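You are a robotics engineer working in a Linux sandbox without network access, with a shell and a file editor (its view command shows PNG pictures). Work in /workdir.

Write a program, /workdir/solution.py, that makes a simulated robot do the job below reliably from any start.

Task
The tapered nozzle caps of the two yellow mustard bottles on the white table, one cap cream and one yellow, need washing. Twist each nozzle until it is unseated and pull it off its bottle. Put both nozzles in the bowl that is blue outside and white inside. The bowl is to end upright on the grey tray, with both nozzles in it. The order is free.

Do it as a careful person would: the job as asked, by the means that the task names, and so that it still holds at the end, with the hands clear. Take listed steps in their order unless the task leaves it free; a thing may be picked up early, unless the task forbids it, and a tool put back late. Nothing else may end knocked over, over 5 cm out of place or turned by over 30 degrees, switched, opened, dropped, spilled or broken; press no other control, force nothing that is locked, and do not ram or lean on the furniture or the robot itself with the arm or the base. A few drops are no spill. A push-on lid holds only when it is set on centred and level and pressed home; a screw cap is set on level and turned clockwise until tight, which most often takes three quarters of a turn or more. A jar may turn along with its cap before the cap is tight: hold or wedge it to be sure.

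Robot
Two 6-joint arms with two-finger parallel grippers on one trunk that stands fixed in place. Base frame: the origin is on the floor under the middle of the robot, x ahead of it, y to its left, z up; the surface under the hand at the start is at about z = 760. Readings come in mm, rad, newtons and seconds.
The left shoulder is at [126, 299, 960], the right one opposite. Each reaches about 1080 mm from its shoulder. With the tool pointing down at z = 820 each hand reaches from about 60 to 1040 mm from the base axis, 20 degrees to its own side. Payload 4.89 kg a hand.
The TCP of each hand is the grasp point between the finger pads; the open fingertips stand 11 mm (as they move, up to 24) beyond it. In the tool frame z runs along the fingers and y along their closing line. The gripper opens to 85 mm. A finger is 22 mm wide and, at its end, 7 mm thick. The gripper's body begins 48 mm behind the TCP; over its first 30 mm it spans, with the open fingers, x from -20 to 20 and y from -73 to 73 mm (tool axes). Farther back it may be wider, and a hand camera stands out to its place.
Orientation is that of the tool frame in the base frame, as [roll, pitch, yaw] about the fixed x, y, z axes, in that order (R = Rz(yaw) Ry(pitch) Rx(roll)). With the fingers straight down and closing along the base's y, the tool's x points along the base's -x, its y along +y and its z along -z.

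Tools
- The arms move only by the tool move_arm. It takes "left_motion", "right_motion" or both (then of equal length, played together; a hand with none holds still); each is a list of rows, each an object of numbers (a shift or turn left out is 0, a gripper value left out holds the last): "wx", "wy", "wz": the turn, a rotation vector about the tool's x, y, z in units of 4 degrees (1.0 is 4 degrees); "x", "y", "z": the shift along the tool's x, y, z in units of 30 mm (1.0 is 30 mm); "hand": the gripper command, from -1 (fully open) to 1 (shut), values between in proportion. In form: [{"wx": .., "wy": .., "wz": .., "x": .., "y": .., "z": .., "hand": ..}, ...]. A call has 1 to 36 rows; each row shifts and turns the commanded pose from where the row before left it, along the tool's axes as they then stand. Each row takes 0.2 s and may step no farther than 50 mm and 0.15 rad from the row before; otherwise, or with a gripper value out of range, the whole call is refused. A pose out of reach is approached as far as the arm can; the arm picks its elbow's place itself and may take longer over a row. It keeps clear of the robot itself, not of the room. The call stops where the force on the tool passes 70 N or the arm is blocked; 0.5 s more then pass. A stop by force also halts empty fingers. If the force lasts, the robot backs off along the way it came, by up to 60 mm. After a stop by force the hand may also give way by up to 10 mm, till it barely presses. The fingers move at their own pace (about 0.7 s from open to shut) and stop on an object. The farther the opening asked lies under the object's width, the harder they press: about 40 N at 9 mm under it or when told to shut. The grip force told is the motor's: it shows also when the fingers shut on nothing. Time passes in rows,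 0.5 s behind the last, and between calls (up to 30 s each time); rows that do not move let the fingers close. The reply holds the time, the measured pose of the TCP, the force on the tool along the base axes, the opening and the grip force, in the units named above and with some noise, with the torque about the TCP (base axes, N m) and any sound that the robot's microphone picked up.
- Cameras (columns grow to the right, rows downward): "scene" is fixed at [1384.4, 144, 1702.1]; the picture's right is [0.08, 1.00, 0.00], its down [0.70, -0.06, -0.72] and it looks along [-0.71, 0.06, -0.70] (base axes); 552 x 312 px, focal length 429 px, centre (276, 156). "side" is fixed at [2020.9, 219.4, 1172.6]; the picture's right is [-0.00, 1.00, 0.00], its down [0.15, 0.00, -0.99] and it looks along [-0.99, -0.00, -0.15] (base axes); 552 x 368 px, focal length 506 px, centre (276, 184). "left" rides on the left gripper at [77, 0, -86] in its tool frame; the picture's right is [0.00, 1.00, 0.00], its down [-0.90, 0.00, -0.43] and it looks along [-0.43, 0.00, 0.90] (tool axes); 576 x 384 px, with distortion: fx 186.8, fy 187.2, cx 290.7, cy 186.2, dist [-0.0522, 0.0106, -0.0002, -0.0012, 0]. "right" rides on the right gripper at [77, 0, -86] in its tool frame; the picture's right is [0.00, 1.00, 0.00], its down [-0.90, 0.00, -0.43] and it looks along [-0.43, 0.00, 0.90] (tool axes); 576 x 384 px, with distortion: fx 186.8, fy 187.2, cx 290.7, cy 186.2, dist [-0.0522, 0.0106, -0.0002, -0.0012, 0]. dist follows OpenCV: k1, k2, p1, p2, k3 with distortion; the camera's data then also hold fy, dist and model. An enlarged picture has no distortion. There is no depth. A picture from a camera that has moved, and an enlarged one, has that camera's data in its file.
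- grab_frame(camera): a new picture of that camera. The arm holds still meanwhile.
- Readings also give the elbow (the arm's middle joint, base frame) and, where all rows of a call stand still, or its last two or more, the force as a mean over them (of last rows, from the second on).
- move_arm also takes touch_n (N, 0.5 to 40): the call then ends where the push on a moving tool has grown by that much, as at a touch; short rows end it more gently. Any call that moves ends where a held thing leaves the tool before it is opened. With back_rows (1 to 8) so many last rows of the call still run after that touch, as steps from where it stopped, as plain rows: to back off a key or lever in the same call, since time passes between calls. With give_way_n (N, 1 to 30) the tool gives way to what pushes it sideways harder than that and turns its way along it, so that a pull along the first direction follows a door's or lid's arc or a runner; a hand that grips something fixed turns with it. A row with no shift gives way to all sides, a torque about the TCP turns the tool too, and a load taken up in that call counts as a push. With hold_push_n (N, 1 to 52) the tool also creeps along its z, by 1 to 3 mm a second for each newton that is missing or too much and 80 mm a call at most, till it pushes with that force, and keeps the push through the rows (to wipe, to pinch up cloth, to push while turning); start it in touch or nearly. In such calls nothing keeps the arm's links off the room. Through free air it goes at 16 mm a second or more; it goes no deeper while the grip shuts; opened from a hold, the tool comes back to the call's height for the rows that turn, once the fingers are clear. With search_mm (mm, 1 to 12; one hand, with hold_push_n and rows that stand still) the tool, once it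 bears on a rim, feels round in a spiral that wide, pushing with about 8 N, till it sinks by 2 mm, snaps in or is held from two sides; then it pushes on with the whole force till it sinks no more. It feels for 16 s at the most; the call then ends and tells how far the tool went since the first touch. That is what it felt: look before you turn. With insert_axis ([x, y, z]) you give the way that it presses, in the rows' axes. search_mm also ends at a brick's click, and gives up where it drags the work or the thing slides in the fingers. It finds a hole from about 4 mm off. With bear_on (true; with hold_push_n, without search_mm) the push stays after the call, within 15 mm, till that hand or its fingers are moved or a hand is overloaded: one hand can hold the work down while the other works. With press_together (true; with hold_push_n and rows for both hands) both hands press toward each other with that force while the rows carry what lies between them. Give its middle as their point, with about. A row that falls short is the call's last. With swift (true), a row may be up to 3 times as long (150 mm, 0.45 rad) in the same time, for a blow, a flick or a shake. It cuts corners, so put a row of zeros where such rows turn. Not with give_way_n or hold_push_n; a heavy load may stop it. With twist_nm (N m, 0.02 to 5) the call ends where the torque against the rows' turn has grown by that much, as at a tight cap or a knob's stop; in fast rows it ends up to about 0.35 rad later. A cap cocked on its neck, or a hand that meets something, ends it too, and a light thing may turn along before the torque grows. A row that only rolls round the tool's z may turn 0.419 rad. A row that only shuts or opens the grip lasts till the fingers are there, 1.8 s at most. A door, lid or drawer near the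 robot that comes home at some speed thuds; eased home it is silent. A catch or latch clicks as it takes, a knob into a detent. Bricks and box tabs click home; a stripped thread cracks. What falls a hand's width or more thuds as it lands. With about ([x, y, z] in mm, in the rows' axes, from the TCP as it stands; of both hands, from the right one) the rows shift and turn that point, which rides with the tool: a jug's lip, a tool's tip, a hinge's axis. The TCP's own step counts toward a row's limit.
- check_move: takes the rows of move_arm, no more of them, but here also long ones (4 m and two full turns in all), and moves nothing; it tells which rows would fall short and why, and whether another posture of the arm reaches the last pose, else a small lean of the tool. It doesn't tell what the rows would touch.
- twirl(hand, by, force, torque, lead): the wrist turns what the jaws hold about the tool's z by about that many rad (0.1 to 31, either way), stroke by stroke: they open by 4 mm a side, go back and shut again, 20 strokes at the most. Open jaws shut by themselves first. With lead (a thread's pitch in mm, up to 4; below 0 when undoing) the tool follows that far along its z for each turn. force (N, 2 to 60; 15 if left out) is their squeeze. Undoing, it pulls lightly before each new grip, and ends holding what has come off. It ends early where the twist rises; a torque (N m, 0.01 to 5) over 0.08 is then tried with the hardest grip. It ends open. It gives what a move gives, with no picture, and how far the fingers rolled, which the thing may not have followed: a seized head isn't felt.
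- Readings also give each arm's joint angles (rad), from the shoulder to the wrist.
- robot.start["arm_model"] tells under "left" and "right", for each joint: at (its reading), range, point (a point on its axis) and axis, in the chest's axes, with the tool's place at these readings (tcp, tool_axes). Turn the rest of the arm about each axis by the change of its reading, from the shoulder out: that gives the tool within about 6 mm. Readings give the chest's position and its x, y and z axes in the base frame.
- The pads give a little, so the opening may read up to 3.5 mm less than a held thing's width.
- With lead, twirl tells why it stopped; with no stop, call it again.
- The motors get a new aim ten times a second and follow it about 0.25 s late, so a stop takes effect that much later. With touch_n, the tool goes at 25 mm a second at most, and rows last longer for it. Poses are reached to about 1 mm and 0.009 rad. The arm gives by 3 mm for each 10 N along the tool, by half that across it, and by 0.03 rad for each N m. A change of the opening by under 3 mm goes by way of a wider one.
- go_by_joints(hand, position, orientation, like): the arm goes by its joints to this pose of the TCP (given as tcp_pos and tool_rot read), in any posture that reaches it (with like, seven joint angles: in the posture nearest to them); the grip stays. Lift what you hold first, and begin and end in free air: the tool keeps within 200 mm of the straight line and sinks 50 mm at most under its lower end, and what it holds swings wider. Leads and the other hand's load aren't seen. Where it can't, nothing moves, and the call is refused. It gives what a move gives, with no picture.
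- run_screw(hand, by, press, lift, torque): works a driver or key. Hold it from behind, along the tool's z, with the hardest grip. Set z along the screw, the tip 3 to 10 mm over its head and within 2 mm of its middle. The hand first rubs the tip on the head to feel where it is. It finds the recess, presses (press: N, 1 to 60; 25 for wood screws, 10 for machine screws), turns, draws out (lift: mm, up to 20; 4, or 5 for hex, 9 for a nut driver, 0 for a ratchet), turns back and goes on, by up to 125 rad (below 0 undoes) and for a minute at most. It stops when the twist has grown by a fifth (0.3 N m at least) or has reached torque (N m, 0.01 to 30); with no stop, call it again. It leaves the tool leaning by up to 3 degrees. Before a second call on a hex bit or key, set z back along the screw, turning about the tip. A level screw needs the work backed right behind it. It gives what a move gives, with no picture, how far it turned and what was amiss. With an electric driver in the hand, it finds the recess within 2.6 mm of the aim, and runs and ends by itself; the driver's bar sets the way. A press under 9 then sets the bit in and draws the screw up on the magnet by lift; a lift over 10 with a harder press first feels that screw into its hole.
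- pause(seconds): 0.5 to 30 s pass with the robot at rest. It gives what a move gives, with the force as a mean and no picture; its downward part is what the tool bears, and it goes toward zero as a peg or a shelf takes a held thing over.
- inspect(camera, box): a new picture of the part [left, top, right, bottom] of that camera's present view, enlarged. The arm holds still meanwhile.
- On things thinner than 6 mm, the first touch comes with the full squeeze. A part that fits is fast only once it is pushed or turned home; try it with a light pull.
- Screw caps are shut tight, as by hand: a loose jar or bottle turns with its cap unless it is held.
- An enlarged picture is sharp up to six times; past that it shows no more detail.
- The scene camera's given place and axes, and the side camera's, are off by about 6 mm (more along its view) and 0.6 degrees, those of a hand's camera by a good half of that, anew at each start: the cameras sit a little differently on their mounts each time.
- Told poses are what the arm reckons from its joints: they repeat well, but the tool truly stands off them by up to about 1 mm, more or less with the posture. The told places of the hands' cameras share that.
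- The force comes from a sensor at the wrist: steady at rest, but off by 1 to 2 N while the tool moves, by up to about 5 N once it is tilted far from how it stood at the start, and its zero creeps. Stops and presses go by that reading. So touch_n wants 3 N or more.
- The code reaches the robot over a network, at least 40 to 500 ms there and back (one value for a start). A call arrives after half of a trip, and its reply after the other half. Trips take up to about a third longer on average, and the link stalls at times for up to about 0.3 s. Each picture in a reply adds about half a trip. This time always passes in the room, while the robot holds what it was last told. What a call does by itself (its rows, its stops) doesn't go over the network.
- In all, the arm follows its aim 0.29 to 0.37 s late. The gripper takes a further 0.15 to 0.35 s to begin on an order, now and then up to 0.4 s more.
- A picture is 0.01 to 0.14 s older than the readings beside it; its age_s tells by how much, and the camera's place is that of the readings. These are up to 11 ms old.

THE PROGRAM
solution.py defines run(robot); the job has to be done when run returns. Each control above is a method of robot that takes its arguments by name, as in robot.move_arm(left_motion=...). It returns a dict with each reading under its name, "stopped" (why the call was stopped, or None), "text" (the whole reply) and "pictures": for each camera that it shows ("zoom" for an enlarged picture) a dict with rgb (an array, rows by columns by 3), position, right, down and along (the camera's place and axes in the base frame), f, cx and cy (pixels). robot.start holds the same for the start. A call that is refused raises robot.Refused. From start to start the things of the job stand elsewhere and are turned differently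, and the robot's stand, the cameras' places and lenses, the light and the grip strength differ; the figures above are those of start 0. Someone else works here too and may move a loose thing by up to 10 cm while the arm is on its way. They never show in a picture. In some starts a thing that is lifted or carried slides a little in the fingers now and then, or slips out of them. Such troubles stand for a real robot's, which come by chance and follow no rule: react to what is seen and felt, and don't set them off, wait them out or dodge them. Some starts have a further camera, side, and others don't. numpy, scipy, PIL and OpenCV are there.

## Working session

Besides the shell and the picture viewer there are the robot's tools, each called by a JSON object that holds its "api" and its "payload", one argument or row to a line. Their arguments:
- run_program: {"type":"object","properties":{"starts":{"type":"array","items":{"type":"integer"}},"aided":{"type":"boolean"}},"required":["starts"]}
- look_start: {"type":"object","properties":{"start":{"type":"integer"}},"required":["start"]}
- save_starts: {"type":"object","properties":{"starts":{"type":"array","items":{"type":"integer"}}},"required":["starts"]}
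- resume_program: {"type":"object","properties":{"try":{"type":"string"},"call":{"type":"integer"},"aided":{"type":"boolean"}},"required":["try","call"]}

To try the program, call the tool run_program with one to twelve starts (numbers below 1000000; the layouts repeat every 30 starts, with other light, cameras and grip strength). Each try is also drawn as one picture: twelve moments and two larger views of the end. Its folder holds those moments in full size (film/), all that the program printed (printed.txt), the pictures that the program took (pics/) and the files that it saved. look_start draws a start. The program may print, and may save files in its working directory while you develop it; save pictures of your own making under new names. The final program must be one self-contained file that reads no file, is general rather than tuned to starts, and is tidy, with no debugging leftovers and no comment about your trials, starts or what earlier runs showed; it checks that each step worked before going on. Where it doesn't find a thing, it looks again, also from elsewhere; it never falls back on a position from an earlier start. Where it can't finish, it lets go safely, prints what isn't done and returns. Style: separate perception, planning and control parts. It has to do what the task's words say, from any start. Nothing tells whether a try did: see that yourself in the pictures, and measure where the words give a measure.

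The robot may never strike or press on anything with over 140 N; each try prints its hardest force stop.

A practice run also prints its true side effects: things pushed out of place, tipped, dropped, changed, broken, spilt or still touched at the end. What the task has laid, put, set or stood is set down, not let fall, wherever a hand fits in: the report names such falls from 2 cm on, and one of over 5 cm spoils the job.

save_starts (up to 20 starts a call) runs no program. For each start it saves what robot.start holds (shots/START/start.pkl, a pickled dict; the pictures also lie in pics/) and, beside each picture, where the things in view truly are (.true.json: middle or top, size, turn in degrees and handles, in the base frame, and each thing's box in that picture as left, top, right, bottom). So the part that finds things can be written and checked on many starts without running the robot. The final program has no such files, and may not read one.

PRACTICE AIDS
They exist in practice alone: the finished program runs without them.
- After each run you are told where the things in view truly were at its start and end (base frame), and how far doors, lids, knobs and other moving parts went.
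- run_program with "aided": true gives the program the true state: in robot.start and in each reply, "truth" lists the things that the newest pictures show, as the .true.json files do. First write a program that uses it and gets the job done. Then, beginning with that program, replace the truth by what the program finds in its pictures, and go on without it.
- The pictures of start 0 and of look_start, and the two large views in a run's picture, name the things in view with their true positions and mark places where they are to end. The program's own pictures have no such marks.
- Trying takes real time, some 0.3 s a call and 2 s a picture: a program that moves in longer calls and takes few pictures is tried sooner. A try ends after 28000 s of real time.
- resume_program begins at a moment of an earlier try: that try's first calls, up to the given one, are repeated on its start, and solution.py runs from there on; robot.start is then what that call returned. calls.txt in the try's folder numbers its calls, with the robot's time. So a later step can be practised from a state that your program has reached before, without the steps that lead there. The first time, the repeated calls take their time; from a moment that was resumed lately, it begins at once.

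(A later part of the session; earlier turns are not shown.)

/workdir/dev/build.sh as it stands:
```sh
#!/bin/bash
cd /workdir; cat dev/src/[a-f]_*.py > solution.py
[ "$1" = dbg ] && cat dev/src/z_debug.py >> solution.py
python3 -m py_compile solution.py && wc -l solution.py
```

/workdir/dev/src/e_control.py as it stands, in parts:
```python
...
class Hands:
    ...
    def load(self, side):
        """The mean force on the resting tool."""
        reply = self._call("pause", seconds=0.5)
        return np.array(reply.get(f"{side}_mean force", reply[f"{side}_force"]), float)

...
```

```bash
cd /workdir/dev; cat src/f_job.py; cat fake.py
```

```text
# ======================================================================================
# The job
# ======================================================================================

BOTTLE_GRIP_WIDTHS = (46.0, 72.0)
CAP_GRIP_WIDTHS = (32.0, 40.0)
RIM_GRIP_WIDTHS = (0.8, 14.0)
WOUND_UP = 2.85                 # the twisting wrist's angle at the start of a stroke
ATTEMPTS = 6


class Job:
    def __init__(self, robot):
        self.robot = robot
        self.hands = Hands(robot)
        self.planner = Planner(robot.start, self.hands.joints, self.hands.opening)
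        self.layout = Layout()
        self.homes = {}             # where each bottle stood when it was first taken
        self.net_turns = {}         # and how far it has been turned since
        self.caps_in_bowl = 0

    # ---- moving and looking

    def travel(self, side, goal, layout=None, step=38.0):
        """Go through free air to a pose; False if there is no clear way."""
        distance, angle = self.hands.aim[side].gap(goal)
        if distance < 0.5 and angle < 0.005:
            return True
        for _, route in zip(range(4), self.planner.routes(side, goal, layout or self.layout, step)):
            if self.hands.reaches(side, route):
                self.hands.go(side, route)
                self.hands.correct(side)
                return True
        return False

    def park(self, side):
        if not self.travel(side, self.planner.rest(side)):
            raise Setback(f"the {side} arm has no clear way back")

    def views(self, side, target, azimuth=None, elevation=rad(65), distance=300.0, count=3):
        """Pictures of a place by a hand's camera, each from another side."""
        azimuth = self.planner.arms[side].facing(target) if azimuth is None else azimuth
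        for pose in self.planner.viewpoints(side, target, azimuth, elevation, distance):
            if count and self.travel(side, pose):
                count -= 1
                yield self.hands.picture(side)

    def overviews(self, first=None):
        """Pictures of the whole table: by the fixed cameras, then by the hands from several places."""
        if first:
            yield Picture(first["scene"])
            yield from (Picture(first[side]) for side in OTHER)
        for side in OTHER:
            self.travel(side, self.planner.rest(side))
        yield from (self.hands.picture(camera) for camera in ("scene", "side") if camera in self.robot.start["pictures"])
        for side, x, y in ((HOLDER, 600, 550), (HOLDER, 850, 300), (TWISTER, 600, -250), (TWISTER, 750, 50)):
            yield from self.views(side, np.array([x, y, TABLE_Z]), elevation=rad(55), distance=520.0, count=1)
            self.travel(side, self.planner.rest(side))

    def survey(self):
        """Find both bottles, the bowl and the tray."""
        for picture in self.overviews(self.robot.start["pictures"]):
            bottles, bowl, tray = self.layout.bottles, self.layout.bowl, self.layout.tray
            for bottle, _, _ in find_bottles(picture):
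                if len(bottles) < 2 and all(flat_distance(bottle.foot, known.foot) > 90 for known in bottles):
                    bottles += (bottle,)
            self.layout = Layout(bottles, find_bowl(picture) if bowl is None else bowl, tray or find_tray(picture))
            if len(bottles) == 2 and self.layout.bowl is not None and self.layout.tray:
                return
        raise Setback("the two bottles, the bowl and the tray were not all found")

    def pick_out(self, picture, index, within):
        """One particular bottle in a picture, with its outline; or None."""
        known, other = self.layout.bottles[index], self.layout.bottles[1 - index]
        found = [entry[:2] for entry in find_bottles(picture, known.capped, known.foot, within)
                 if flat_distance(entry[0].foot, other.foot) > min(60, flat_distance(entry[0].foot, known.foot))]
        return min(found, key=lambda entry: flat_distance(entry[0].foot, known.foot), default=None)

    def note_bottle(self, index, bottle):
        if index in self.net_turns:
            self.net_turns[index] += wrap(bottle.yaw - self.layout.bottles[index].yaw, math.pi)
        self.layout = self.layout.with_bottle(index, bottle)

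    def look_at_bottle(self, index, azimuth=None):
        """Measure a bottle from above with the holding hand's camera; returns its outline."""
        for _ in range(2):
            for picture in self.views(HOLDER, self.layout.bottles[index].foot + 90 * UP, azimuth, rad(62)):
                found = self.pick_out(picture, index, 170)
                if found:
                    self.note_bottle(index, found[0])
                    return found[1]
            found = next(filter(None, (self.pick_out(picture, index, 600) for picture in self.overviews())), None)
            if not found:
                break
            self.note_bottle(index, found[0])
        raise Setback("a bottle was not found standing")

    def look_at_tray(self):
        """Measure the tray from above, and the bowl if it is on it."""
        middle = self.layout.tray.middle
        for picture in self.views(TWISTER, middle, 0.0, rad(78), 440.0):
            bowl = bowl_near(picture, middle + TRAY_FLOOR * UP, 230)
            tray = find_tray(picture, middle, 150, bowl)
            if tray:
                self.layout = replace(self.layout, tray=tray)
                if bowl is not None and tray.inset(bowl) > 0:
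                    self.layout = replace(self.layout, bowl=bowl)
                    return True
                return False
        tray = next(filter(None, (find_tray(picture, bowl=self.layout.bowl) for picture in self.overviews())), None)
        if not tray:
            raise Setback("the tray was not found")
        self.layout = replace(self.layout, tray=tray)
        return False

    def look_at_bowl(self, side, azimuth=None):
        """Measure the bowl with a hand's camera."""
        for _ in range(2):
            for picture in self.views(side, self.layout.bowl + 50 * UP, azimuth, rad(68), 330.0):
                foot = bowl_near(picture, self.layout.bowl, 150)
                if foot is not None:
                    self.layout = replace(self.layout, bowl=foot)
                    return picture
            foot = next((f for f in map(find_bowl, self.overviews()) if f is not None), None)
            if foot is None:
                break
            self.layout = replace(self.layout, bowl=foot)
        raise Setback("the bowl was not found upright")

    # ---- the bowl

    def bowl_is_on_tray(self):
        return self.look_at_tray() and self.layout.tray.inset(self.layout.bowl) > BOWL_RADIUS - 5

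    def take_bowl(self):
        """Grip the bowl's rim; returns the hand, and whether it only brings the bowl half way."""
        hands, planner = self.hands, self.planner
        plan = next(planner.bowl_grips(self.layout), None)
        side = plan[0] if plan else min(OTHER, key=lambda s: flat_distance(planner.arms[s].base, self.layout.bowl))
        self.park(OTHER[side])
        self.look_at_bowl(side, plan and plan[1] + plan[2] * math.pi / 2)
        for _, (side, angle, flip, relay) in zip(range(5), planner.bowl_grips(self.layout)):
            self.park(OTHER[side])
            hands.set_opening(side, 55)
            if self.travel(side, planner.rim_grip(self.layout.bowl, angle, flip).backed(75)):
                break
        else:
            raise Setback("the bowl cannot be reached")
        foot = bowl_near(hands.picture(side), self.layout.bowl, 120)
        if foot is None or flat_distance(foot, self.layout.bowl) > 15:
            self.layout = replace(self.layout, bowl=self.layout.bowl if foot is None else foot)
            raise Setback("the bowl is no longer where it was seen")
        self.layout = replace(self.layout, bowl=foot)
        grip = planner.rim_grip(foot, angle, flip)
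        hands.go(side, [grip.backed(60)] + grip.backed(60).line_to(grip, 5, 0.1), touch_n=6)
        hands.set_opening(side, 0)
        if not hands.grips(side, *RIM_GRIP_WIDTHS):
            raise Setback("the fingers missed the bowl's rim")
        return side, relay

    def carry_bowl(self, side, foot, places):
        """Carry the lifted bowl from over `foot` to over one of the places, which is returned."""
        grip = self.hands.aim[side].shifted(-BOWL_LIFT * UP)
        for _, (place, _, poses) in zip(range(5), self.planner.bowl_carries(side, grip, foot, places, self.layout)):
            if self.hands.reaches(side, poses):
                stop = self.hands.follow(side, poses)
                here = self.hands.aim[side]
                below = here.p + here.axes @ grip.axes.T @ (foot - grip.p)
                self.layout = replace(self.layout, bowl=at_height(below, foot[2]))
                if stop or not self.hands.grips(side, *RIM_GRIP_WIDTHS):
                    raise Setback(f"the bowl did not arrive in the hand: {stop}")
                return place
        raise Setback("there is no clear way for the bowl")

    def move_bowl(self):
        """Take the bowl and set it down on the tray, or on the way there."""
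        hands = self.hands
        side, relay = self.take_bowl()
        foot = self.layout.bowl
        places = self.planner.relay_places(self.layout) if relay else self.planner.tray_places(side, self.layout.tray)
        hands.go(side, hands.shift(side, BOWL_LIFT * UP, 10))
        place = self.carry_bowl(side, foot, places)
        if not relay:
            tray = find_tray(hands.picture(side), self.layout.tray.middle, 130, self.layout.bowl + BOWL_LIFT * UP)
            if tray and tray.inset(place) < BOWL_RADIUS + 5:
                self.layout = replace(self.layout, tray=tray)
                place = self.carry_bowl(side, self.layout.bowl, self.planner.tray_places(side, tray))
        hands.set_down(side, BOWL_LIFT + foot[2] - place[2])
        self.layout = replace(self.layout, bowl=place)
        hands.set_opening(side, 40)
        hands.go(side, hands.line(side, hands.aim[side].backed(70), 15))
        hands.set_opening(side, FULL_OPENING)
        if side == HOLDER:
            self.park(HOLDER)

    def bowl_to_tray(self):
        for _ in range(ATTEMPTS):
            if self.attempt(self.bowl_is_on_tray):
                return
            self.attempt(self.move_bowl)
        if not self.bowl_is_on_tray():
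            raise Setback("the bowl is not on the tray")

    # ---- the bottles

    def onward(self, index, grip):
        """Ways to carry a bottle on from a grip: to the bench while it has its cap, else home."""
        bottle, others = self.layout.bottles[index], self.layout.with_bottle(index, None)
        if bottle.capped:
            return self.planner.to_bench(grip, bottle, others)
        return self.planner.to_home(grip, bottle, self.homes[index], self.net_turns[index], others)

    def holds(self, index):
        for style in self.planner.holds(self.layout, index):
            if next(self.onward(index, style.poses(self.layout.bottles[index])[1]), None):
                yield style

    def take_bottle(self, index):
        """Grip a bottle's body with the holding hand."""
        hands = self.hands
        self.park(TWISTER)
        hands.set_opening(HOLDER, FULL_OPENING)
        style = next(self.holds(index), None)
        from_above = self.look_at_bottle(index, style and style.azimuth + style.skew)
        bottle = self.layout.bottles[index]
        for _, style in zip(range(5), self.holds(index)):
            ready, grip = style.poses(bottle)
            if self.travel(HOLDER, ready) and hands.reaches(HOLDER, ready.line_to(grip, 25, 0.1)):
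                break
        else:
            raise Setback("a bottle cannot be reached")
        found = self.pick_out(hands.picture(HOLDER), index, 130)
        if not found or flat_distance(found[0].foot, bottle.foot) > 14:
            self.note_bottle(index, found[0] if found else bottle)
            raise Setback("the bottle is no longer where it was seen")
        bottle, _ = fit_bottle([from_above, found[1]], bottle)
        self.note_bottle(index, bottle)
        hands.go(HOLDER, hands.line(HOLDER, style.poses(bottle)[1], 5), touch_n=6)
        if bottle_coverage(hands.picture(HOLDER), bottle) < 0.8:
            raise Setback("the bottle is not between the fingers")
        hands.set_opening(HOLDER, 0)
        if not hands.grips(HOLDER, *BOTTLE_GRIP_WIDTHS):
            raise Setback("the fingers missed the bottle")
        if index not in self.homes:
            self.homes[index], self.net_turns[index] = bottle, 0.0

    def carry_bottle(self, index):
        """Carry the held bottle on, low over the table, and stand it down; returns whether it was moved."""
        hands, bottle, grip = self.hands, self.layout.bottles[index], self.hands.aim[HOLDER]
        for _, (place, turn, poses) in zip(range(8), self.onward(index, grip)):
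            if not poses or (flat_distance(place, bottle.foot) < 8 and abs(turn) < 0.1 and not bottle.capped):
                return False
            if hands.reaches(HOLDER, poses):
                break
        else:
            raise Setback("there is no clear way for the bottle")
        stop = hands.follow(HOLDER, grip.line_to(poses[0], 4, 0.1) + poses[1:])
        here = hands.aim[HOLDER]
        turned = wrap(bearing(here.axes[:, 2]) - bearing(grip.axes[:, 2]) - turn / 2) + turn / 2
        below = here.p + rot_z(turned) @ (bottle.foot - grip.p)
        self.layout = self.layout.with_bottle(index, replace(bottle, foot=at_height(below, TABLE_Z), yaw=bottle.yaw + turned))
        self.net_turns[index] += turned
        if hands.grips(HOLDER, *BOTTLE_GRIP_WIDTHS):
            hands.set_down(HOLDER, here.p[2] - grip.p[2])
        if stop or not hands.grips(HOLDER, *BOTTLE_GRIP_WIDTHS):
            raise Setback(f"the bottle did not arrive in the hand: {stop}")
        return True

    def release_bottle(self, index):
        hands = self.hands
        hands.set_opening(HOLDER, FULL_OPENING)
        poses = self.planner.withdrawal(hands.aim[HOLDER], self.layout.with_bottle(index, None))
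        hands.go(HOLDER, poses or hands.shift(HOLDER, 135 * UP, 15))

    def take_cap(self, index):
        """Centre the twisting hand on the cap, by two looks from opposite sides, and grip its collar."""
        hands, planner = self.hands, self.planner
        bottle = self.layout.bottles[index]
        hands.set_opening(TWISTER, 62)
        if not self.travel(TWISTER, planner.twist_pose(bottle.foot, WOUND_UP - math.pi, CAP_HOVER)):
            raise Setback("the cap cannot be reached")
        looks = [self.pick_out(hands.picture(TWISTER), index, 40)]
        hands.roll(TWISTER, math.pi)
        looks.append(self.pick_out(hands.picture(TWISTER), index, 40))
        looks = [look for look in looks if look]
        if not looks:
            raise Setback("the twisting hand does not see the bottle")
        bottle, _ = fit_bottle([outline for _, outline in looks], looks[0][0])
        self.note_bottle(index, bottle)
        hover = planner.twist_pose(bottle.foot, WOUND_UP, CAP_HOVER)
        hands.go(TWISTER, [hover.shifted(-20 * UP)])
        hands.go(TWISTER, hands.shift(TWISTER, (20 - CAP_HOVER) * UP, 5), touch_n=6)
        hands.set_opening(TWISTER, 0)
        if not hands.grips(TWISTER, *CAP_GRIP_WIDTHS):
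            raise Setback("the fingers missed the cap")

    def cap_comes_off(self):
        """Pull lightly on the cap; if it is still on its thread, ease back."""
        hands = self.hands
        seated, before = hands.aim[TWISTER], hands.load(TWISTER)
        stop = hands.follow(TWISTER, hands.shift(TWISTER, 10 * UP, 1.5), touch_n=7)
        if not stop and hands.load(TWISTER)[2] > before[2] - 3:
            stop = hands.follow(TWISTER, hands.shift(TWISTER, 20 * UP, 4), touch_n=5)
            if not stop:
                return True
        hands.go(TWISTER, hands.line(TWISTER, seated, 3))
        return False

    def unscrew(self, index):
        """Turn the cap anticlockwise, stroke by stroke, until it lifts off."""
        hands = self.hands
        for stroke, angle in enumerate([5.3] + [3.4] * 6):
            start = hands.aim[TWISTER]
            turns = np.linspace(0, angle, math.ceil(angle / ROW_TURN) + 1)[1:]
            rise = THREAD_PITCH / (2 * math.pi) * (1.0 if stroke < 2 else 0.3)
            hands.go(TWISTER, [Pose(start.p + turn * rise * UP, rot_z(turn) @ start.axes) for turn in turns])
            if not hands.grips(TWISTER, *CAP_GRIP_WIDTHS) or not hands.grips(HOLDER, *BOTTLE_GRIP_WIDTHS):
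                raise Setback("a hand lost its grip while twisting")
            if stroke > 0 and self.cap_comes_off():
                self.note_bottle(index, replace(self.layout.bottles[index], capped=False))
                return
            hands.set_opening(TWISTER, 50)
            hands.roll(TWISTER, angle)
            hands.set_opening(TWISTER, 0)
        raise Setback("the cap does not come off")

    # ---- the caps

    def put_cap_in_bowl(self):
        """Bring the held cap over the bowl and set it down inside, beside any cap that lies there."""
        hands, planner = self.hands, self.planner

        def above(place, azimuth):
            return Pose(at_height(place, self.layout.bowl[2] + BOWL_HEIGHT + CAP_GRIP + 28), tool_axes(azimuth))

        azimuth = planner.arms[TWISTER].facing(self.layout.bowl)
        if not self.travel(TWISTER, above(self.layout.bowl, azimuth), step=28.0):
            raise Setback("there is no clear way to the bowl")
        picture = hands.picture(TWISTER)
        foot = bowl_near(picture, self.layout.bowl, 130)
        if foot is not None:
            self.layout = replace(self.layout, bowl=foot)
        offset = (-20 if self.caps_in_bowl == 0 else 24) * heading(azimuth)
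        hands.go(TWISTER, hands.line(TWISTER, above(self.layout.bowl + offset, azimuth), 20))
        hands.set_down(TWISTER, BOWL_HEIGHT + 28 - BOWL_FLOOR, gently=26.0, spare=6.0)
        if not hands.grips(TWISTER, *CAP_GRIP_WIDTHS):
            raise Setback("the cap left the fingers")
        hands.set_opening(TWISTER, 46)
        hands.go(TWISTER, hands.shift(TWISTER, 110 * UP, 15))
        self.caps_in_bowl += 1

    def uncap(self, index):
        """Hold a bottle where both hands reach it, take its cap to the bowl, and stand the bottle back."""
        hands = self.hands
        self.take_bottle(index)
        if self.layout.bottles[index].capped:
            if self.carry_bottle(index):
                hands.set_opening(HOLDER, 70)       # lets it settle upright
                hands.set_opening(HOLDER, 0)
            self.take_cap(index)
            self.unscrew(index)
            self.put_cap_in_bowl()
            self.park(TWISTER)
        self.carry_bottle(index)
        self.release_bottle(index)

    def bottle_is_done(self, index):
        if self.layout.bottles[index].capped:
            return False
        self.look_at_bottle(index, bearing(self.hands.aim[HOLDER].axes[:, 2]))
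        bottle, home = self.layout.bottles[index], self.homes[index]
        return flat_distance(bottle.foot, home.foot) < 40 and abs(self.net_turns[index]) < rad(26)

    # ---- the whole

    def attempt(self, step, *arguments):
        """Do a step; after a setback, let go and get clear."""
        try:
            return step(*arguments)
        except Setback as setback:
            print(f"Setback: {setback}")
            self.let_go()
            return None

    def let_go(self):
        """Stand down what the hands hold, open them and lift them clear."""
        for side in (TWISTER, HOLDER):
            self.hands.set_opening(side, FULL_OPENING)
            if self.hands.aim[side].p[2] < 990:
                self.hands.follow(side, self.hands.shift(side, (995 - self.hands.aim[side].p[2]) * UP, 15))

    def run(self):
        self.survey()
        self.bowl_to_tray()
        for index in sorted((0, 1), key=lambda i: flat_distance(self.layout.bottles[i].foot, self.layout.bowl)):
            for _ in range(ATTEMPTS):
                self.attempt(self.uncap, index)
                if self.attempt(self.bottle_is_done, index):
                    break
        self.park(HOLDER)
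        self.look_at_bowl(TWISTER)
        print(self.bowl_is_on_tray())


def run(robot):
    Job(robot).run()
"""Kinematic dry run: true poses stand in for perception; checks that plans exist."""
import sys, json, glob, pickle, time
sys.path.insert(0,'/workdir'); 
src=''.join(open(f).read() for f in sorted(glob.glob('/workdir/dev/src/[a-f]_*.py'))); exec(src)
np.set_printoptions(precision=0,suppress=True,linewidth=200)
def layout(s,rng=None):
    th={t['name']:t for f in glob.glob(f'/workdir/shots/{s}/pics/*.true.json') for t in json.load(open(f))['things']}
    g=lambda n: at_height(th[n]['centre'],TABLE_Z)
    return Layout(tuple(Bottle(g(n),rad(th[n]['yaw'])) for n in ('honey mustard bottle','mustard bottle')),g('cereal bowl'),Tray(g('object tray'),rad(th['object tray']['yaw'])))
def dry(s,L):
    st=pickle.load(open(f'/workdir/shots/{s}/start.pkl','rb'))
    Q={h:np.delete(st[h+'_joint angles'],2) for h in OTHER}; W={h:85. for h in OTHER}
    P=Planner(st,Q.get,W.get); out=[]
    def go(h,pose,tag):
        r=next(P.routes(h,pose,L),None)
        if r is None: out.append(f'NOROUTE({tag})')
        q=P.arms[h].joints(pose)
        if q is not None: Q[h]=q
    def view(h,t,az,el,d,tag):
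        for p in P.viewpoints(h,t,az,el,d):
            if next(P.routes(h,p,L),None): Q[h]=P.arms[h].joints(p); return
        out.append(f'NOVIEW({tag})')
    view('right',L.tray.middle,0.,rad(78),440.,'tray')
    pl=next(P.bowl_grips(L),None)
    if not pl: return 'NOBOWL'
    h,a,fl,relay=pl; out.append(f'bowl {h[0]} {math.degrees(a):.0f} {fl} {"RELAY" if relay else ""}')
    go(OTHER[h],P.rest(OTHER[h]),'park'); view(h,L.bowl+50*UP,a+fl*math.pi/2,rad(68),330.,'bowl')
    g=P.rim_grip(L.bowl,a,fl); W[h]=55; go(h,g.backed(75),'rim')
    place,turn,poses=next(P.bowl_carries(h,g,L.bowl,P.relay_places(L) if relay else P.tray_places(h,L.tray),L)); Q[h]=P.arms[h].joints(poses[-1].backed(40))
    L=replace(L,bowl=L.tray.middle+7*UP); W[h]=85
    go('left',P.rest('left'),'parkl') if h=='left' else None
    view('right',L.tray.middle,0.,rad(78),440.,'tray2')
    for i in sorted((0,1),key=lambda i:flat_distance(L.bottles[i].foot,L.bowl)):
        go('right',P.rest('right'),'parkr'); b=L.bottles[i]; O=L.with_bottle(i,None)
        for sty in P.holds(L,i):
            ready,grip=sty.poses(b); w=next(P.to_bench(grip,b,O),None)
            if w: break
        else: out.append(f'NOHOLD{i} {b.foot}'); continue
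        view('left',b.foot+90*UP,sty.azimuth+sty.skew,rad(62),300.,'bottle'); go('left',ready,'ready')
        place,turn,poses=w; there=carried(grip,b.foot,place,turn); Q['left']=P.arms['left'].joints(there); W['left']=54
        b2=Bottle(place,b.yaw+turn); L=L.with_bottle(i,b2); W['right']=62
        go('right',P.twist_pose(place,WOUND_UP-math.pi,CAP_HOVER),'twist')
        Q['right']=P.arms['right'].joints(P.twist_pose(place,-.55,34)); W['right']=37; L=L.with_bottle(i,replace(b2,capped=False))
        go('right',Pose(at_height(L.bowl,L.bowl[2]+BOWL_HEIGHT+CAP_GRIP+28),tool_axes(P.arms['right'].facing(L.bowl))),'tobowl')
        r=next(P.to_home(there,b2,b,turn+sty.skew,O),None) if not poses or True else None
        r=next(P.to_home(there,replace(b2,yaw=b2.yaw+sty.skew),b,turn+sty.skew,O),None)
        out.append(f'| {b.foot[:2]} az{math.degrees(wrap(sty.azimuth)):.0f} sk{math.degrees(sty.skew):.0f} ->{place[:2]} t{math.degrees(turn):.0f} '+(f'back {flat_distance(r[0],b.foot):.0f} {math.degrees(r[1]+turn+sty.skew):.0f}' if r else 'NOHOME'))
        L=L.with_bottle(i,replace(b,capped=False)); Q['left']=P.arms['left'].joints(ready); W['left']=W['right']=85
    go('left',P.rest('left'),'end')
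    return ' '.join(out)
if __name__=='__main__':
    for s in range(30):
        t=time.time(); print(s,dry(s,layout(s)),f'{time.time()-t:.1f}s')
```

```bash
cd /workdir; dev/build.sh dbg
```

```text
1434 solution.py
```

{"api": "run_program", "payload": {
  "starts": [0,22],
  "aided": true
}}

```text
start 0: the program crashed; ended at 3 s after 3 calls; force stops 0; side effects: none; picture: runs/007_start0/film.png
truly, at the start (base frame, mm): honey mustard bottle middle [609.0, 627.0, 840.0], turned 102.0 degrees; nozzle cap middle [609.0, 627.0, 929.0], turned 102.0 degrees; bowl top [515.0, 203.0, 768.0], turned -94.0 degrees; mustard bottle middle [912.0, 320.0, 843.0], turned 90.0 degrees; nozzle cap middle [912.0, 320.0, 932.0], turned 90.0 degrees; cereal bowl middle [515.0, 203.0, 794.0], turned -94.0 degrees; object tray middle [600.0, -185.0, 771.0], turned 0.0 degrees
truly, at the end (base frame, mm): honey mustard bottle middle [609.0, 627.0, 840.0], turned 102.0 degrees; nozzle cap middle [609.0, 627.0, 929.0], turned 102.0 degrees; bowl top [515.0, 203.0, 768.0], turned -94.0 degrees; mustard bottle middle [912.0, 320.0, 843.0], turned 90.0 degrees; nozzle cap middle [912.0, 320.0, 932.0], turned 90.0 degrees; cereal bowl middle [515.0, 203.0, 794.0], turned -94.0 degrees; object tray middle [600.0, -185.0, 771.0], turned 0.0 degrees
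truly, parts that move: scale power button slides from 0 (shut) to 2 (open) mm: -0 at the start, -0 to -0 on the way, -0 at the end
      est bottle 0 [913.6 324.1] -89.5 True
      est bottle 1 [613.2 633.2] -77.5 True
      est bowl [512.  207.6 761. ]
      est tray [ 610. -175.] 0
      truth ('honey ', [609, 627, 840], 102, 0) ('nozzle', [609, 627, 929], 102, 0) ('mustar', [912, 320, 843], 90, 0) ('nozzle', [912, 320, 932], 90, 0) ('cereal', [515, 203, 794], -94, 0) ('object', [600, -185, 771], 0, 0)
#2 2.7 travel<views move_arm R 6  [604.5, -175.3, 1113.8] F [-0.3, 0.2, -0.3] T [-0.04, -0.05, 0.03] w 85.2 0.1 
#3  views<look_at_tray grab_frame {'camera': 'right'}
Traceback (most recent call last):
  File "solution.py", line 1396, in run
    Job(robot).run()
    ~~~~~~~~~~~~~~^^
  File "solution.py", line 1384, in run
    self.bowl_to_tray()
    ~~~~~~~~~~~~~~~~~^^
  File "solution.py", line 1188, in bowl_to_tray
    if self.attempt(self.bowl_is_on_tray):
       ~~~~~~~~~~~~^^^^^^^^^^^^^^^^^^^^^^
  File "solution.py", line 1369, in attempt
    return step(*arguments)
  File "solution.py", line 1123, in bowl_is_on_tray
    return self.look_at_tray() and self.layout.tray.inset(self.layout.bowl) > BOWL_RADIUS - 5
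           ~~~~~~~~~~~~~~~~~^^
  File "solution.py", line 1091, in look_at_tray
    for picture in self.views(TWISTER, middle, 0.0, rad(78), 440.0):
                   ~~~~~~~~~~^^^^^^^^^^^^^^^^^^^^^^^^^^^^^^^^^^^^^^
  File "solution.py", line 1036, in views
    yield self.hands.picture(side)
          ~~~~~~~~~~~~~~~~~~^^^^^^
  File "solution.py", line 905, in picture
    return Picture(self._call("grab_frame", camera=camera)["pictures"][camera])
                   ~~~~~~~~~~^^^^^^^^^^^^^^^^^^^^^^^^^^^^^
  File "solution.py", line 1421, in _dbg
    t = [(x['name'][:6], [int(v) for v in x['centre']], int(x['yaw']), x['tilt']) for x in r['truth'] if 'centre' in x and x['name'] != 'marker board']
                                                            ~^^^^^^^
KeyError: 'yaw'

start 22: the program crashed; ended at 3 s after 2 calls; force stops 0; side effects: none; picture: runs/007_start22/film.png
truly, at the start (base frame, mm): honey mustard bottle middle [587.0, 132.0, 840.0], turned -125.0 degrees; nozzle cap middle [587.0, 132.0, 929.0], turned -125.0 degrees; bowl top [609.0, -47.0, 768.0], turned -168.0 degrees; mustard bottle middle [962.0, 127.0, 843.0], turned 90.0 degrees; nozzle cap middle [962.0, 127.0, 932.0], turned 90.0 degrees; cereal bowl middle [609.0, -47.0, 794.0], turned -168.0 degrees; object tray middle [650.0, -379.0, 771.0], turned 0.0 degrees
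truly, at the end (base frame, mm): honey mustard bottle middle [587.0, 132.0, 840.0], turned -125.0 degrees; nozzle cap middle [587.0, 132.0, 929.0], turned -125.0 degrees; bowl top [609.0, -47.0, 768.0], turned -168.0 degrees; mustard bottle middle [962.0, 127.0, 843.0], turned 90.0 degrees; nozzle cap middle [962.0, 127.0, 932.0], turned 90.0 degrees; cereal bowl middle [609.0, -47.0, 794.0], turned -168.0 degrees; object tray middle [650.0, -379.0, 771.0], turned 0.0 degrees
truly, parts that move: scale power button slides from 0 (shut) to 2 (open) mm: -0 at the start, -0 to -0 on the way, -0 at the end
      est bottle 0 [963.4 124.8] -89.8 True
      est bottle 1 [588.4 129.6] -124.6 True
      est bowl [610.3 -45.5 761. ]
      est tray [ 654. -351.] 0
      truth ('honey ', [587, 132, 840], -125, 0) ('nozzle', [587, 132, 929], -125, 0) ('mustar', [962, 127, 843], 90, 0) ('nozzle', [962, 127, 932], 90, 0) ('cereal', [609, -47, 794], -168, 0) ('object', [650, -379, 771], 0, 0)
#2 3.1 travel<views move_arm R 5  [647.7, -351.2, 1113.9] F [0.0, 0.3, -0.1] T [-0.04, 0.03, -0.02] w 85.3 0.1 
Traceback (most recent call last):
  File "solution.py", line 1396, in run
    Job(robot).run()
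    ~~~~~~~~~~~~~~^^
  File "solution.py", line 1384, in run
    self.bowl_to_tray()
    ~~~~~~~~~~~~~~~~~^^
  File "solution.py", line 1188, in bowl_to_tray
    if self.attempt(self.bowl_is_on_tray):
       ~~~~~~~~~~~~^^^^^^^^^^^^^^^^^^^^^^
  File "solution.py", line 1369, in attempt
    return step(*arguments)
  File "solution.py", line 1123, in bowl_is_on_tray
    return self.look_at_tray() and self.layout.tray.inset(self.layout.bowl) > BOWL_RADIUS - 5
           ~~~~~~~~~~~~~~~~~^^
  File "solution.py", line 1091, in look_at_tray
    for picture in self.views(TWISTER, middle, 0.0, rad(78), 440.0):
                   ~~~~~~~~~~^^^^^^^^^^^^^^^^^^^^^^^^^^^^^^^^^^^^^^
  File "solution.py", line 1034, in views
    if count and self.travel(side, pose):
                 ~~~~~~~~~~~^^^^^^^^^^^^
  File "solution.py", line 1021, in travel
    self.hands.go(side, route)
    ~~~~~~~~~~~~~^^^^^^^^^^^^^
  File "solution.py", line 950, in go
    stop = self.follow(side, poses, **options)
  File "solution.py", line 932, in follow
    stop = self._call("move_arm", **{f"{side}_motion": self._rows(self.aim[side], part)}, **options)["stopped"]
           ~~~~~~~~~~^^^^^^^^^^^^^^^^^^^^^^^^^^^^^^^^^^^^^^^^^^^^^^^^^^^^^^^^^^^^^^^^^^^^^^^^^^^^^^^
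  File "solution.py", line 1421, in _dbg
    t = [(x['name'][:6], [int(v) for v in x['centre']], int(x['yaw']), x['tilt']) for x in r['truth'] if 'centre' in x and x['name'] != 'marker board']
                                                            ~^^^^^^^
KeyError: 'yaw'
```

```bash
cd /workdir; python3 -c "
import json;d=json.load(open('shots/0/pics/'+[f for f in __import__('os').listdir('shots/0/pics') if f.endswith('scene.true.json')][0]));print(json.dumps(d)[:2500])"; sed -i "s/int(x\['yaw'\]), x\['tilt'\])/int(x.get('yaw', 999)), x.get('tilt'))/" dev/src/z_debug.py; dev/build.sh dbg
```

```text
{"time_s": 0.0, "things": [{"name": "honey mustard bottle", "centre": [609.0, 627.0, 840.0], "size": [91.0, 55.0, 160.0], "yaw": 102.0, "tilt": 0, "foot_top_z": [760.0, 920.0], "box": [407, 155, 450, 202]}, {"name": "nozzle cap", "centre": [609.0, 627.0, 929.0], "size": [37.0, 37.0, 34.0], "yaw": 102.0, "tilt": 0, "foot_top_z": [911.0, 946.0], "box": [430, 147, 445, 162]}, {"name": "bowl", "top": [515.0, 203.0, 768.0], "size": [54.0, 54.0], "yaw": -94.0}, {"name": "mustard bottle", "centre": [912.0, 320.0, 843.0], "size": [91.0, 55.0, 160.0], "yaw": 90.0, "tilt": 0, "foot_top_z": [763.0, 923.0], "box": [316, 260, 363, 309]}, {"name": "nozzle cap", "centre": [912.0, 320.0, 932.0], "size": [37.0, 37.0, 34.0], "yaw": 90.0, "tilt": 0, "foot_top_z": [914.0, 949.0], "box": [335, 253, 353, 272]}, {"name": "cereal bowl", "centre": [515.0, 203.0, 794.0], "size": [150.0, 148.0, 68.0], "yaw": -94.0, "tilt": 0, "foot_top_z": [760.0, 828.0], "box": [248, 144, 300, 186]}, {"name": "object tray", "centre": [600.0, -185.0, 771.0], "size": [360.0, 270.0, 22.0], "yaw": 0.0, "tilt": 0, "foot_top_z": [760.0, 782.0], "box": [73, 155, 189, 261]}]}
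1434 solution.py
```

{"api": "run_program", "payload": {
  "starts": [0,22],
  "aided": true
}}

```text
start 0: the program ran to its end; ended at 243 s after 141 calls; force stops 0; side effects: none; picture: runs/008_start0/film.png
truly, at the start (base frame, mm): honey mustard bottle middle [609.0, 627.0, 840.0], turned 102.0 degrees; nozzle cap middle [609.0, 627.0, 929.0], turned 102.0 degrees; bowl top [515.0, 203.0, 768.0], turned -94.0 degrees; mustard bottle middle [912.0, 320.0, 843.0], turned 90.0 degrees; nozzle cap middle [912.0, 320.0, 932.0], turned 90.0 degrees; cereal bowl middle [515.0, 203.0, 794.0], turned -94.0 degrees; object tray middle [600.0, -185.0, 771.0], turned 0.0 degrees
truly, at the end (base frame, mm): honey mustard bottle middle [611.0, 627.0, 840.0], turned 102.0 degrees; nozzle cap middle [610.0, -184.0, 792.0], turned -180.0 degrees; bowl top [593.0, -188.0, 772.0], turned -88.0 degrees; mustard bottle middle [911.0, 319.0, 843.0], turned 93.0 degrees; nozzle cap middle [576.0, -191.0, 792.0], turned 178.0 degrees; cereal bowl middle [593.0, -188.0, 798.0], turned -88.0 degrees; object tray middle [600.0, -185.0, 771.0], turned 0.0 degrees
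truly, parts that move: scale power button slides from 0 (shut) to 2 (open) mm: -0 at the start, -0 to -0 on the way, -0 at the end; kitchen scale tare button slides from 0 (shut) to 2 (open) mm: -0 at the start, -0 to -0 on the way, -0 at the end
R 17  [613.1, -183.2, 804.6] F [-0.8, 0.1, 0.2] T [-0.02, -0.1, 0.01] w 36.8 39.9 STOP stopped in row 12 (right hand): the force on the tool changed by as much as was asked; the commanded pose now lies on the row's line, as far along as 
      truth ('nozzle', [614, -183, 797], -180, 1)
#121 216.7 put_cap_in_bowl<uncap move_arm R 1 -0.08235294117647052 [613.1, -183.3, 804.5] F [-0.7, 0.2, 0.2] T [-0.03, -0.11, 0.0] w 46.0 0.0 
      truth ('nozzle', [610, -184, 792], -180, 9)
#122 218.9 put_cap_in_bowl<uncap move_arm R 8  [613.3, -183.3, 914.2] F [0.3, 0.4, -0.5] T [-0.08, 0.03, 0.01] w 46.0 0.1 
#124 221.7 travel<park move_arm R 10  [490.8, -400.0, 1129.5] F [0.4, 0.3, -0.1] T [-0.06, 0.09, 0.01] w 46.0 0.1 
#126 226.6 carry_bottle<uncap move_arm L 21  [607.8, 634.5, 867.8] F [-2.1, -1.0, -3.4] T [0.32, -0.1, 0.4] w 54.3 39.5 
      truth ('honey ', [610, 627, 851], 102, 1)
      est bottle 1 [607.8 626.8] 101.8 False
#127 228.7 carry_bottle<uncap move_arm L 13  [608.4, 634.1, 857.5] F [-2.3, -0.8, -2.7] T [0.27, -0.08, 0.42] w 54.3 40.3 STOP stopped in row 8 (left hand): the force on the tool changed by as much as was asked; the commanded pose now lies on the row's line, as far along as th
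      truth ('honey ', [610, 627, 840], 102, 1)
#128 230.0 release_bottle<uncap move_arm L 1 -1.0 [608.4, 634.2, 857.6] F [-2.4, -1.1, 0.7] T [0.27, -0.13, 0.44] w 85.2 0.0 
      truth ('honey ', [611, 627, 840], 102, 0)
#129 232.7 release_bottle<uncap move_arm L 10  [596.0, 692.7, 992.3] F [-2.0, -0.4, 0.9] T [0.24, -0.1, 0.35] w 85.2 0.1 
#131 234.6 travel<views move_arm L 6  [601.0, 664.7, 1064.7] F [-0.7, -0.1, 0.3] T [0.09, -0.08, 0.07] w 85.2 0.0 
#132  views<look_at_bottle grab_frame {'camera': 'left'}
      est bottle 1 [610.3 627.2] 102.9 False
#134 238.8 travel<park move_arm L 16  [491.0, 551.8, 1129.9] F [1.3, -0.4, -0.1] T [0.08, 0.2, 0.0] w 85.2 0.0 
#135 239.7 travel<park move_arm L 1  [489.4, 549.5, 1131.4] F [0.8, 0.1, 0.5] T [-0.01, 0.14, 0.0] w 85.2 0.2 
#137 241.8 travel<views move_arm R 7  [564.9, -192.4, 1062.5] F [-0.9, -0.1, 0.1] T [-0.01, -0.14, 0.01] w 46.0 0.0 
      truth ('kitche', [770, -435, 769], -90, 0)
#138  views<look_at_bowl grab_frame {'camera': 'right'}
      est bowl [ 588.5 -188.   768. ]
#140 243.2 travel<views move_arm R 2  [589.7, -183.8, 1113.9] F [0.1, 0.6, -0.2] T [-0.1, 0.03, -0.02] w 46.0 0.1 
#141  views<look_at_tray grab_frame {'camera': 'right'}
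      est tray [ 596. -185.] 0
      est bowl [ 591.5 -185.   768. ]
True

start 22: the program ran to its end; ended at 258 s after 135 calls; force stops 0; side effects: none; picture: runs/008_start22/film.png
truly, at the start (base frame, mm): honey mustard bottle middle [587.0, 132.0, 840.0], turned -125.0 degrees; nozzle cap middle [587.0, 132.0, 929.0], turned -125.0 degrees; bowl top [609.0, -47.0, 768.0], turned -168.0 degrees; mustard bottle middle [962.0, 127.0, 843.0], turned 90.0 degrees; nozzle cap middle [962.0, 127.0, 932.0], turned 90.0 degrees; cereal bowl middle [609.0, -47.0, 794.0], turned -168.0 degrees; object tray middle [650.0, -379.0, 771.0], turned 0.0 degrees
truly, at the end (base frame, mm): honey mustard bottle middle [587.0, 132.0, 840.0], turned -125.0 degrees; nozzle cap middle [625.0, -373.0, 792.0], turned -59.0 degrees; bowl top [642.0, -376.0, 772.0], turned -167.0 degrees; mustard bottle middle [962.0, 124.0, 843.0], turned 94.0 degrees; nozzle cap middle [663.0, -376.0, 795.0], turned 169.0 degrees; cereal bowl middle [642.0, -376.0, 798.0], turned -167.0 degrees; object tray middle [650.0, -379.0, 771.0], turned 0.0 degrees
truly, parts that move: scale power button slides from 0 (shut) to 2 (open) mm: -0 at the start, -0 to -0 on the way, -0 at the end; kitchen scale tare button slides from 0 (shut) to 2 (open) mm: -0 at the start, -0 to -0 on the way, -0 at the end
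 (right hand): the force on the tool changed by as much as was asked; the commanded pose now lies on the row's line, as far along as 
      truth ('nozzle', [658, -376, 802], 169, 1)
#114 226.4 put_cap_in_bowl<uncap move_arm R 1 -0.08235294117647052 [661.3, -376.7, 802.9] F [-0.3, 1.0, 0.9] T [-0.15, -0.02, 0.02] w 46.1 0.1 
      truth ('nozzle', [663, -376, 795], 169, 21) ('cereal', [642, -376, 798], -167, 0)
#115 228.9 put_cap_in_bowl<uncap move_arm R 8  [661.2, -377.0, 912.3] F [-0.2, 0.5, -0.8] T [-0.05, -0.01, -0.01] w 46.4 0.1 
#117 231.7 travel<park move_arm R 8  [489.6, -400.7, 1129.1] F [-0.3, 0.4, 0.5] T [-0.04, 0.01, -0.02] w 46.4 0.0 
#119 235.4 carry_bottle<uncap move_arm L 13  [959.5, 130.7, 867.2] F [0.9, 1.4, -6.2] T [-0.32, 0.07, -0.16] w 54.4 45.3 
      truth ('mustar', [960, 125, 854], 94, 0)
      est bottle 0 [957.6 124.1] -88.9 False
#120 238.2 carry_bottle<uncap move_arm L 13  [960.5, 130.5, 856.0] F [1.0, 1.9, -4.2] T [-0.42, 0.05, -0.2] w 54.4 45.6 STOP stopped in row 10 (left hand): the force on the tool changed by as much as was asked; the commanded pose now lies on the row's line, as far along as t
      truth ('mustar', [961, 124, 843], 94, 0)
#121 239.7 release_bottle<uncap move_arm L 1 -1.0 [960.5, 130.4, 856.1] F [0.7, 1.8, -1.8] T [-0.38, 0.05, -0.15] w 85.0 0.0 
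      truth ('mustar', [962, 124, 843], 94, 0)
#122 242.7 release_bottle<uncap move_arm L 10  [953.6, 190.6, 990.7] F [1.1, 1.2, -2.6] T [-0.42, 0.05, -0.18] w 85.0 0.1 
#124 245.3 travel<views move_arm L 7  [937.5, 154.4, 1064.4] F [0.8, 0.3, -1.6] T [-0.1, 0.1, -0.06] w 85.0 0.2 
#125 246.4 travel<views move_arm L 1  [935.6, 154.0, 1064.6] F [0.8, 0.6, -1.1] T [-0.11, 0.12, -0.05] w 85.0 0.2 
#126  views<look_at_bottle grab_frame {'camera': 'left'}
      est bottle 0 [961.  122.1] 94.2 False
#128 251.9 travel<park move_arm L 19  [489.8, 549.5, 1132.8] F [0.9, -0.6, -0.2] T [0.1, 0.12, 0.01] w 85.0 0.0 
#129 253.0 travel<park move_arm L 1  [489.7, 549.3, 1129.6] F [0.7, -0.7, -0.2] T [0.1, 0.12, 0.0] w 85.0 0.0 
#131 255.1 travel<views move_arm R 5  [611.9, -369.8, 1061.4] F [-0.2, 0.2, 0.1] T [-0.01, -0.02, -0.02] w 46.4 0.1 
#132  views<look_at_bowl grab_frame {'camera': 'right'}
      est bowl [ 636.5 -373.5  768. ]
#134 257.2 travel<views move_arm R 2  [637.7, -378.5, 1113.0] F [-0.4, 0.4, 0.2] T [-0.07, -0.04, -0.02] w 46.4 0.0 
#135  views<look_at_tray grab_frame {'camera': 'right'}
      est tray [ 644. -378.] 0
      est bowl [ 638.  -373.5  768. ]
True
```

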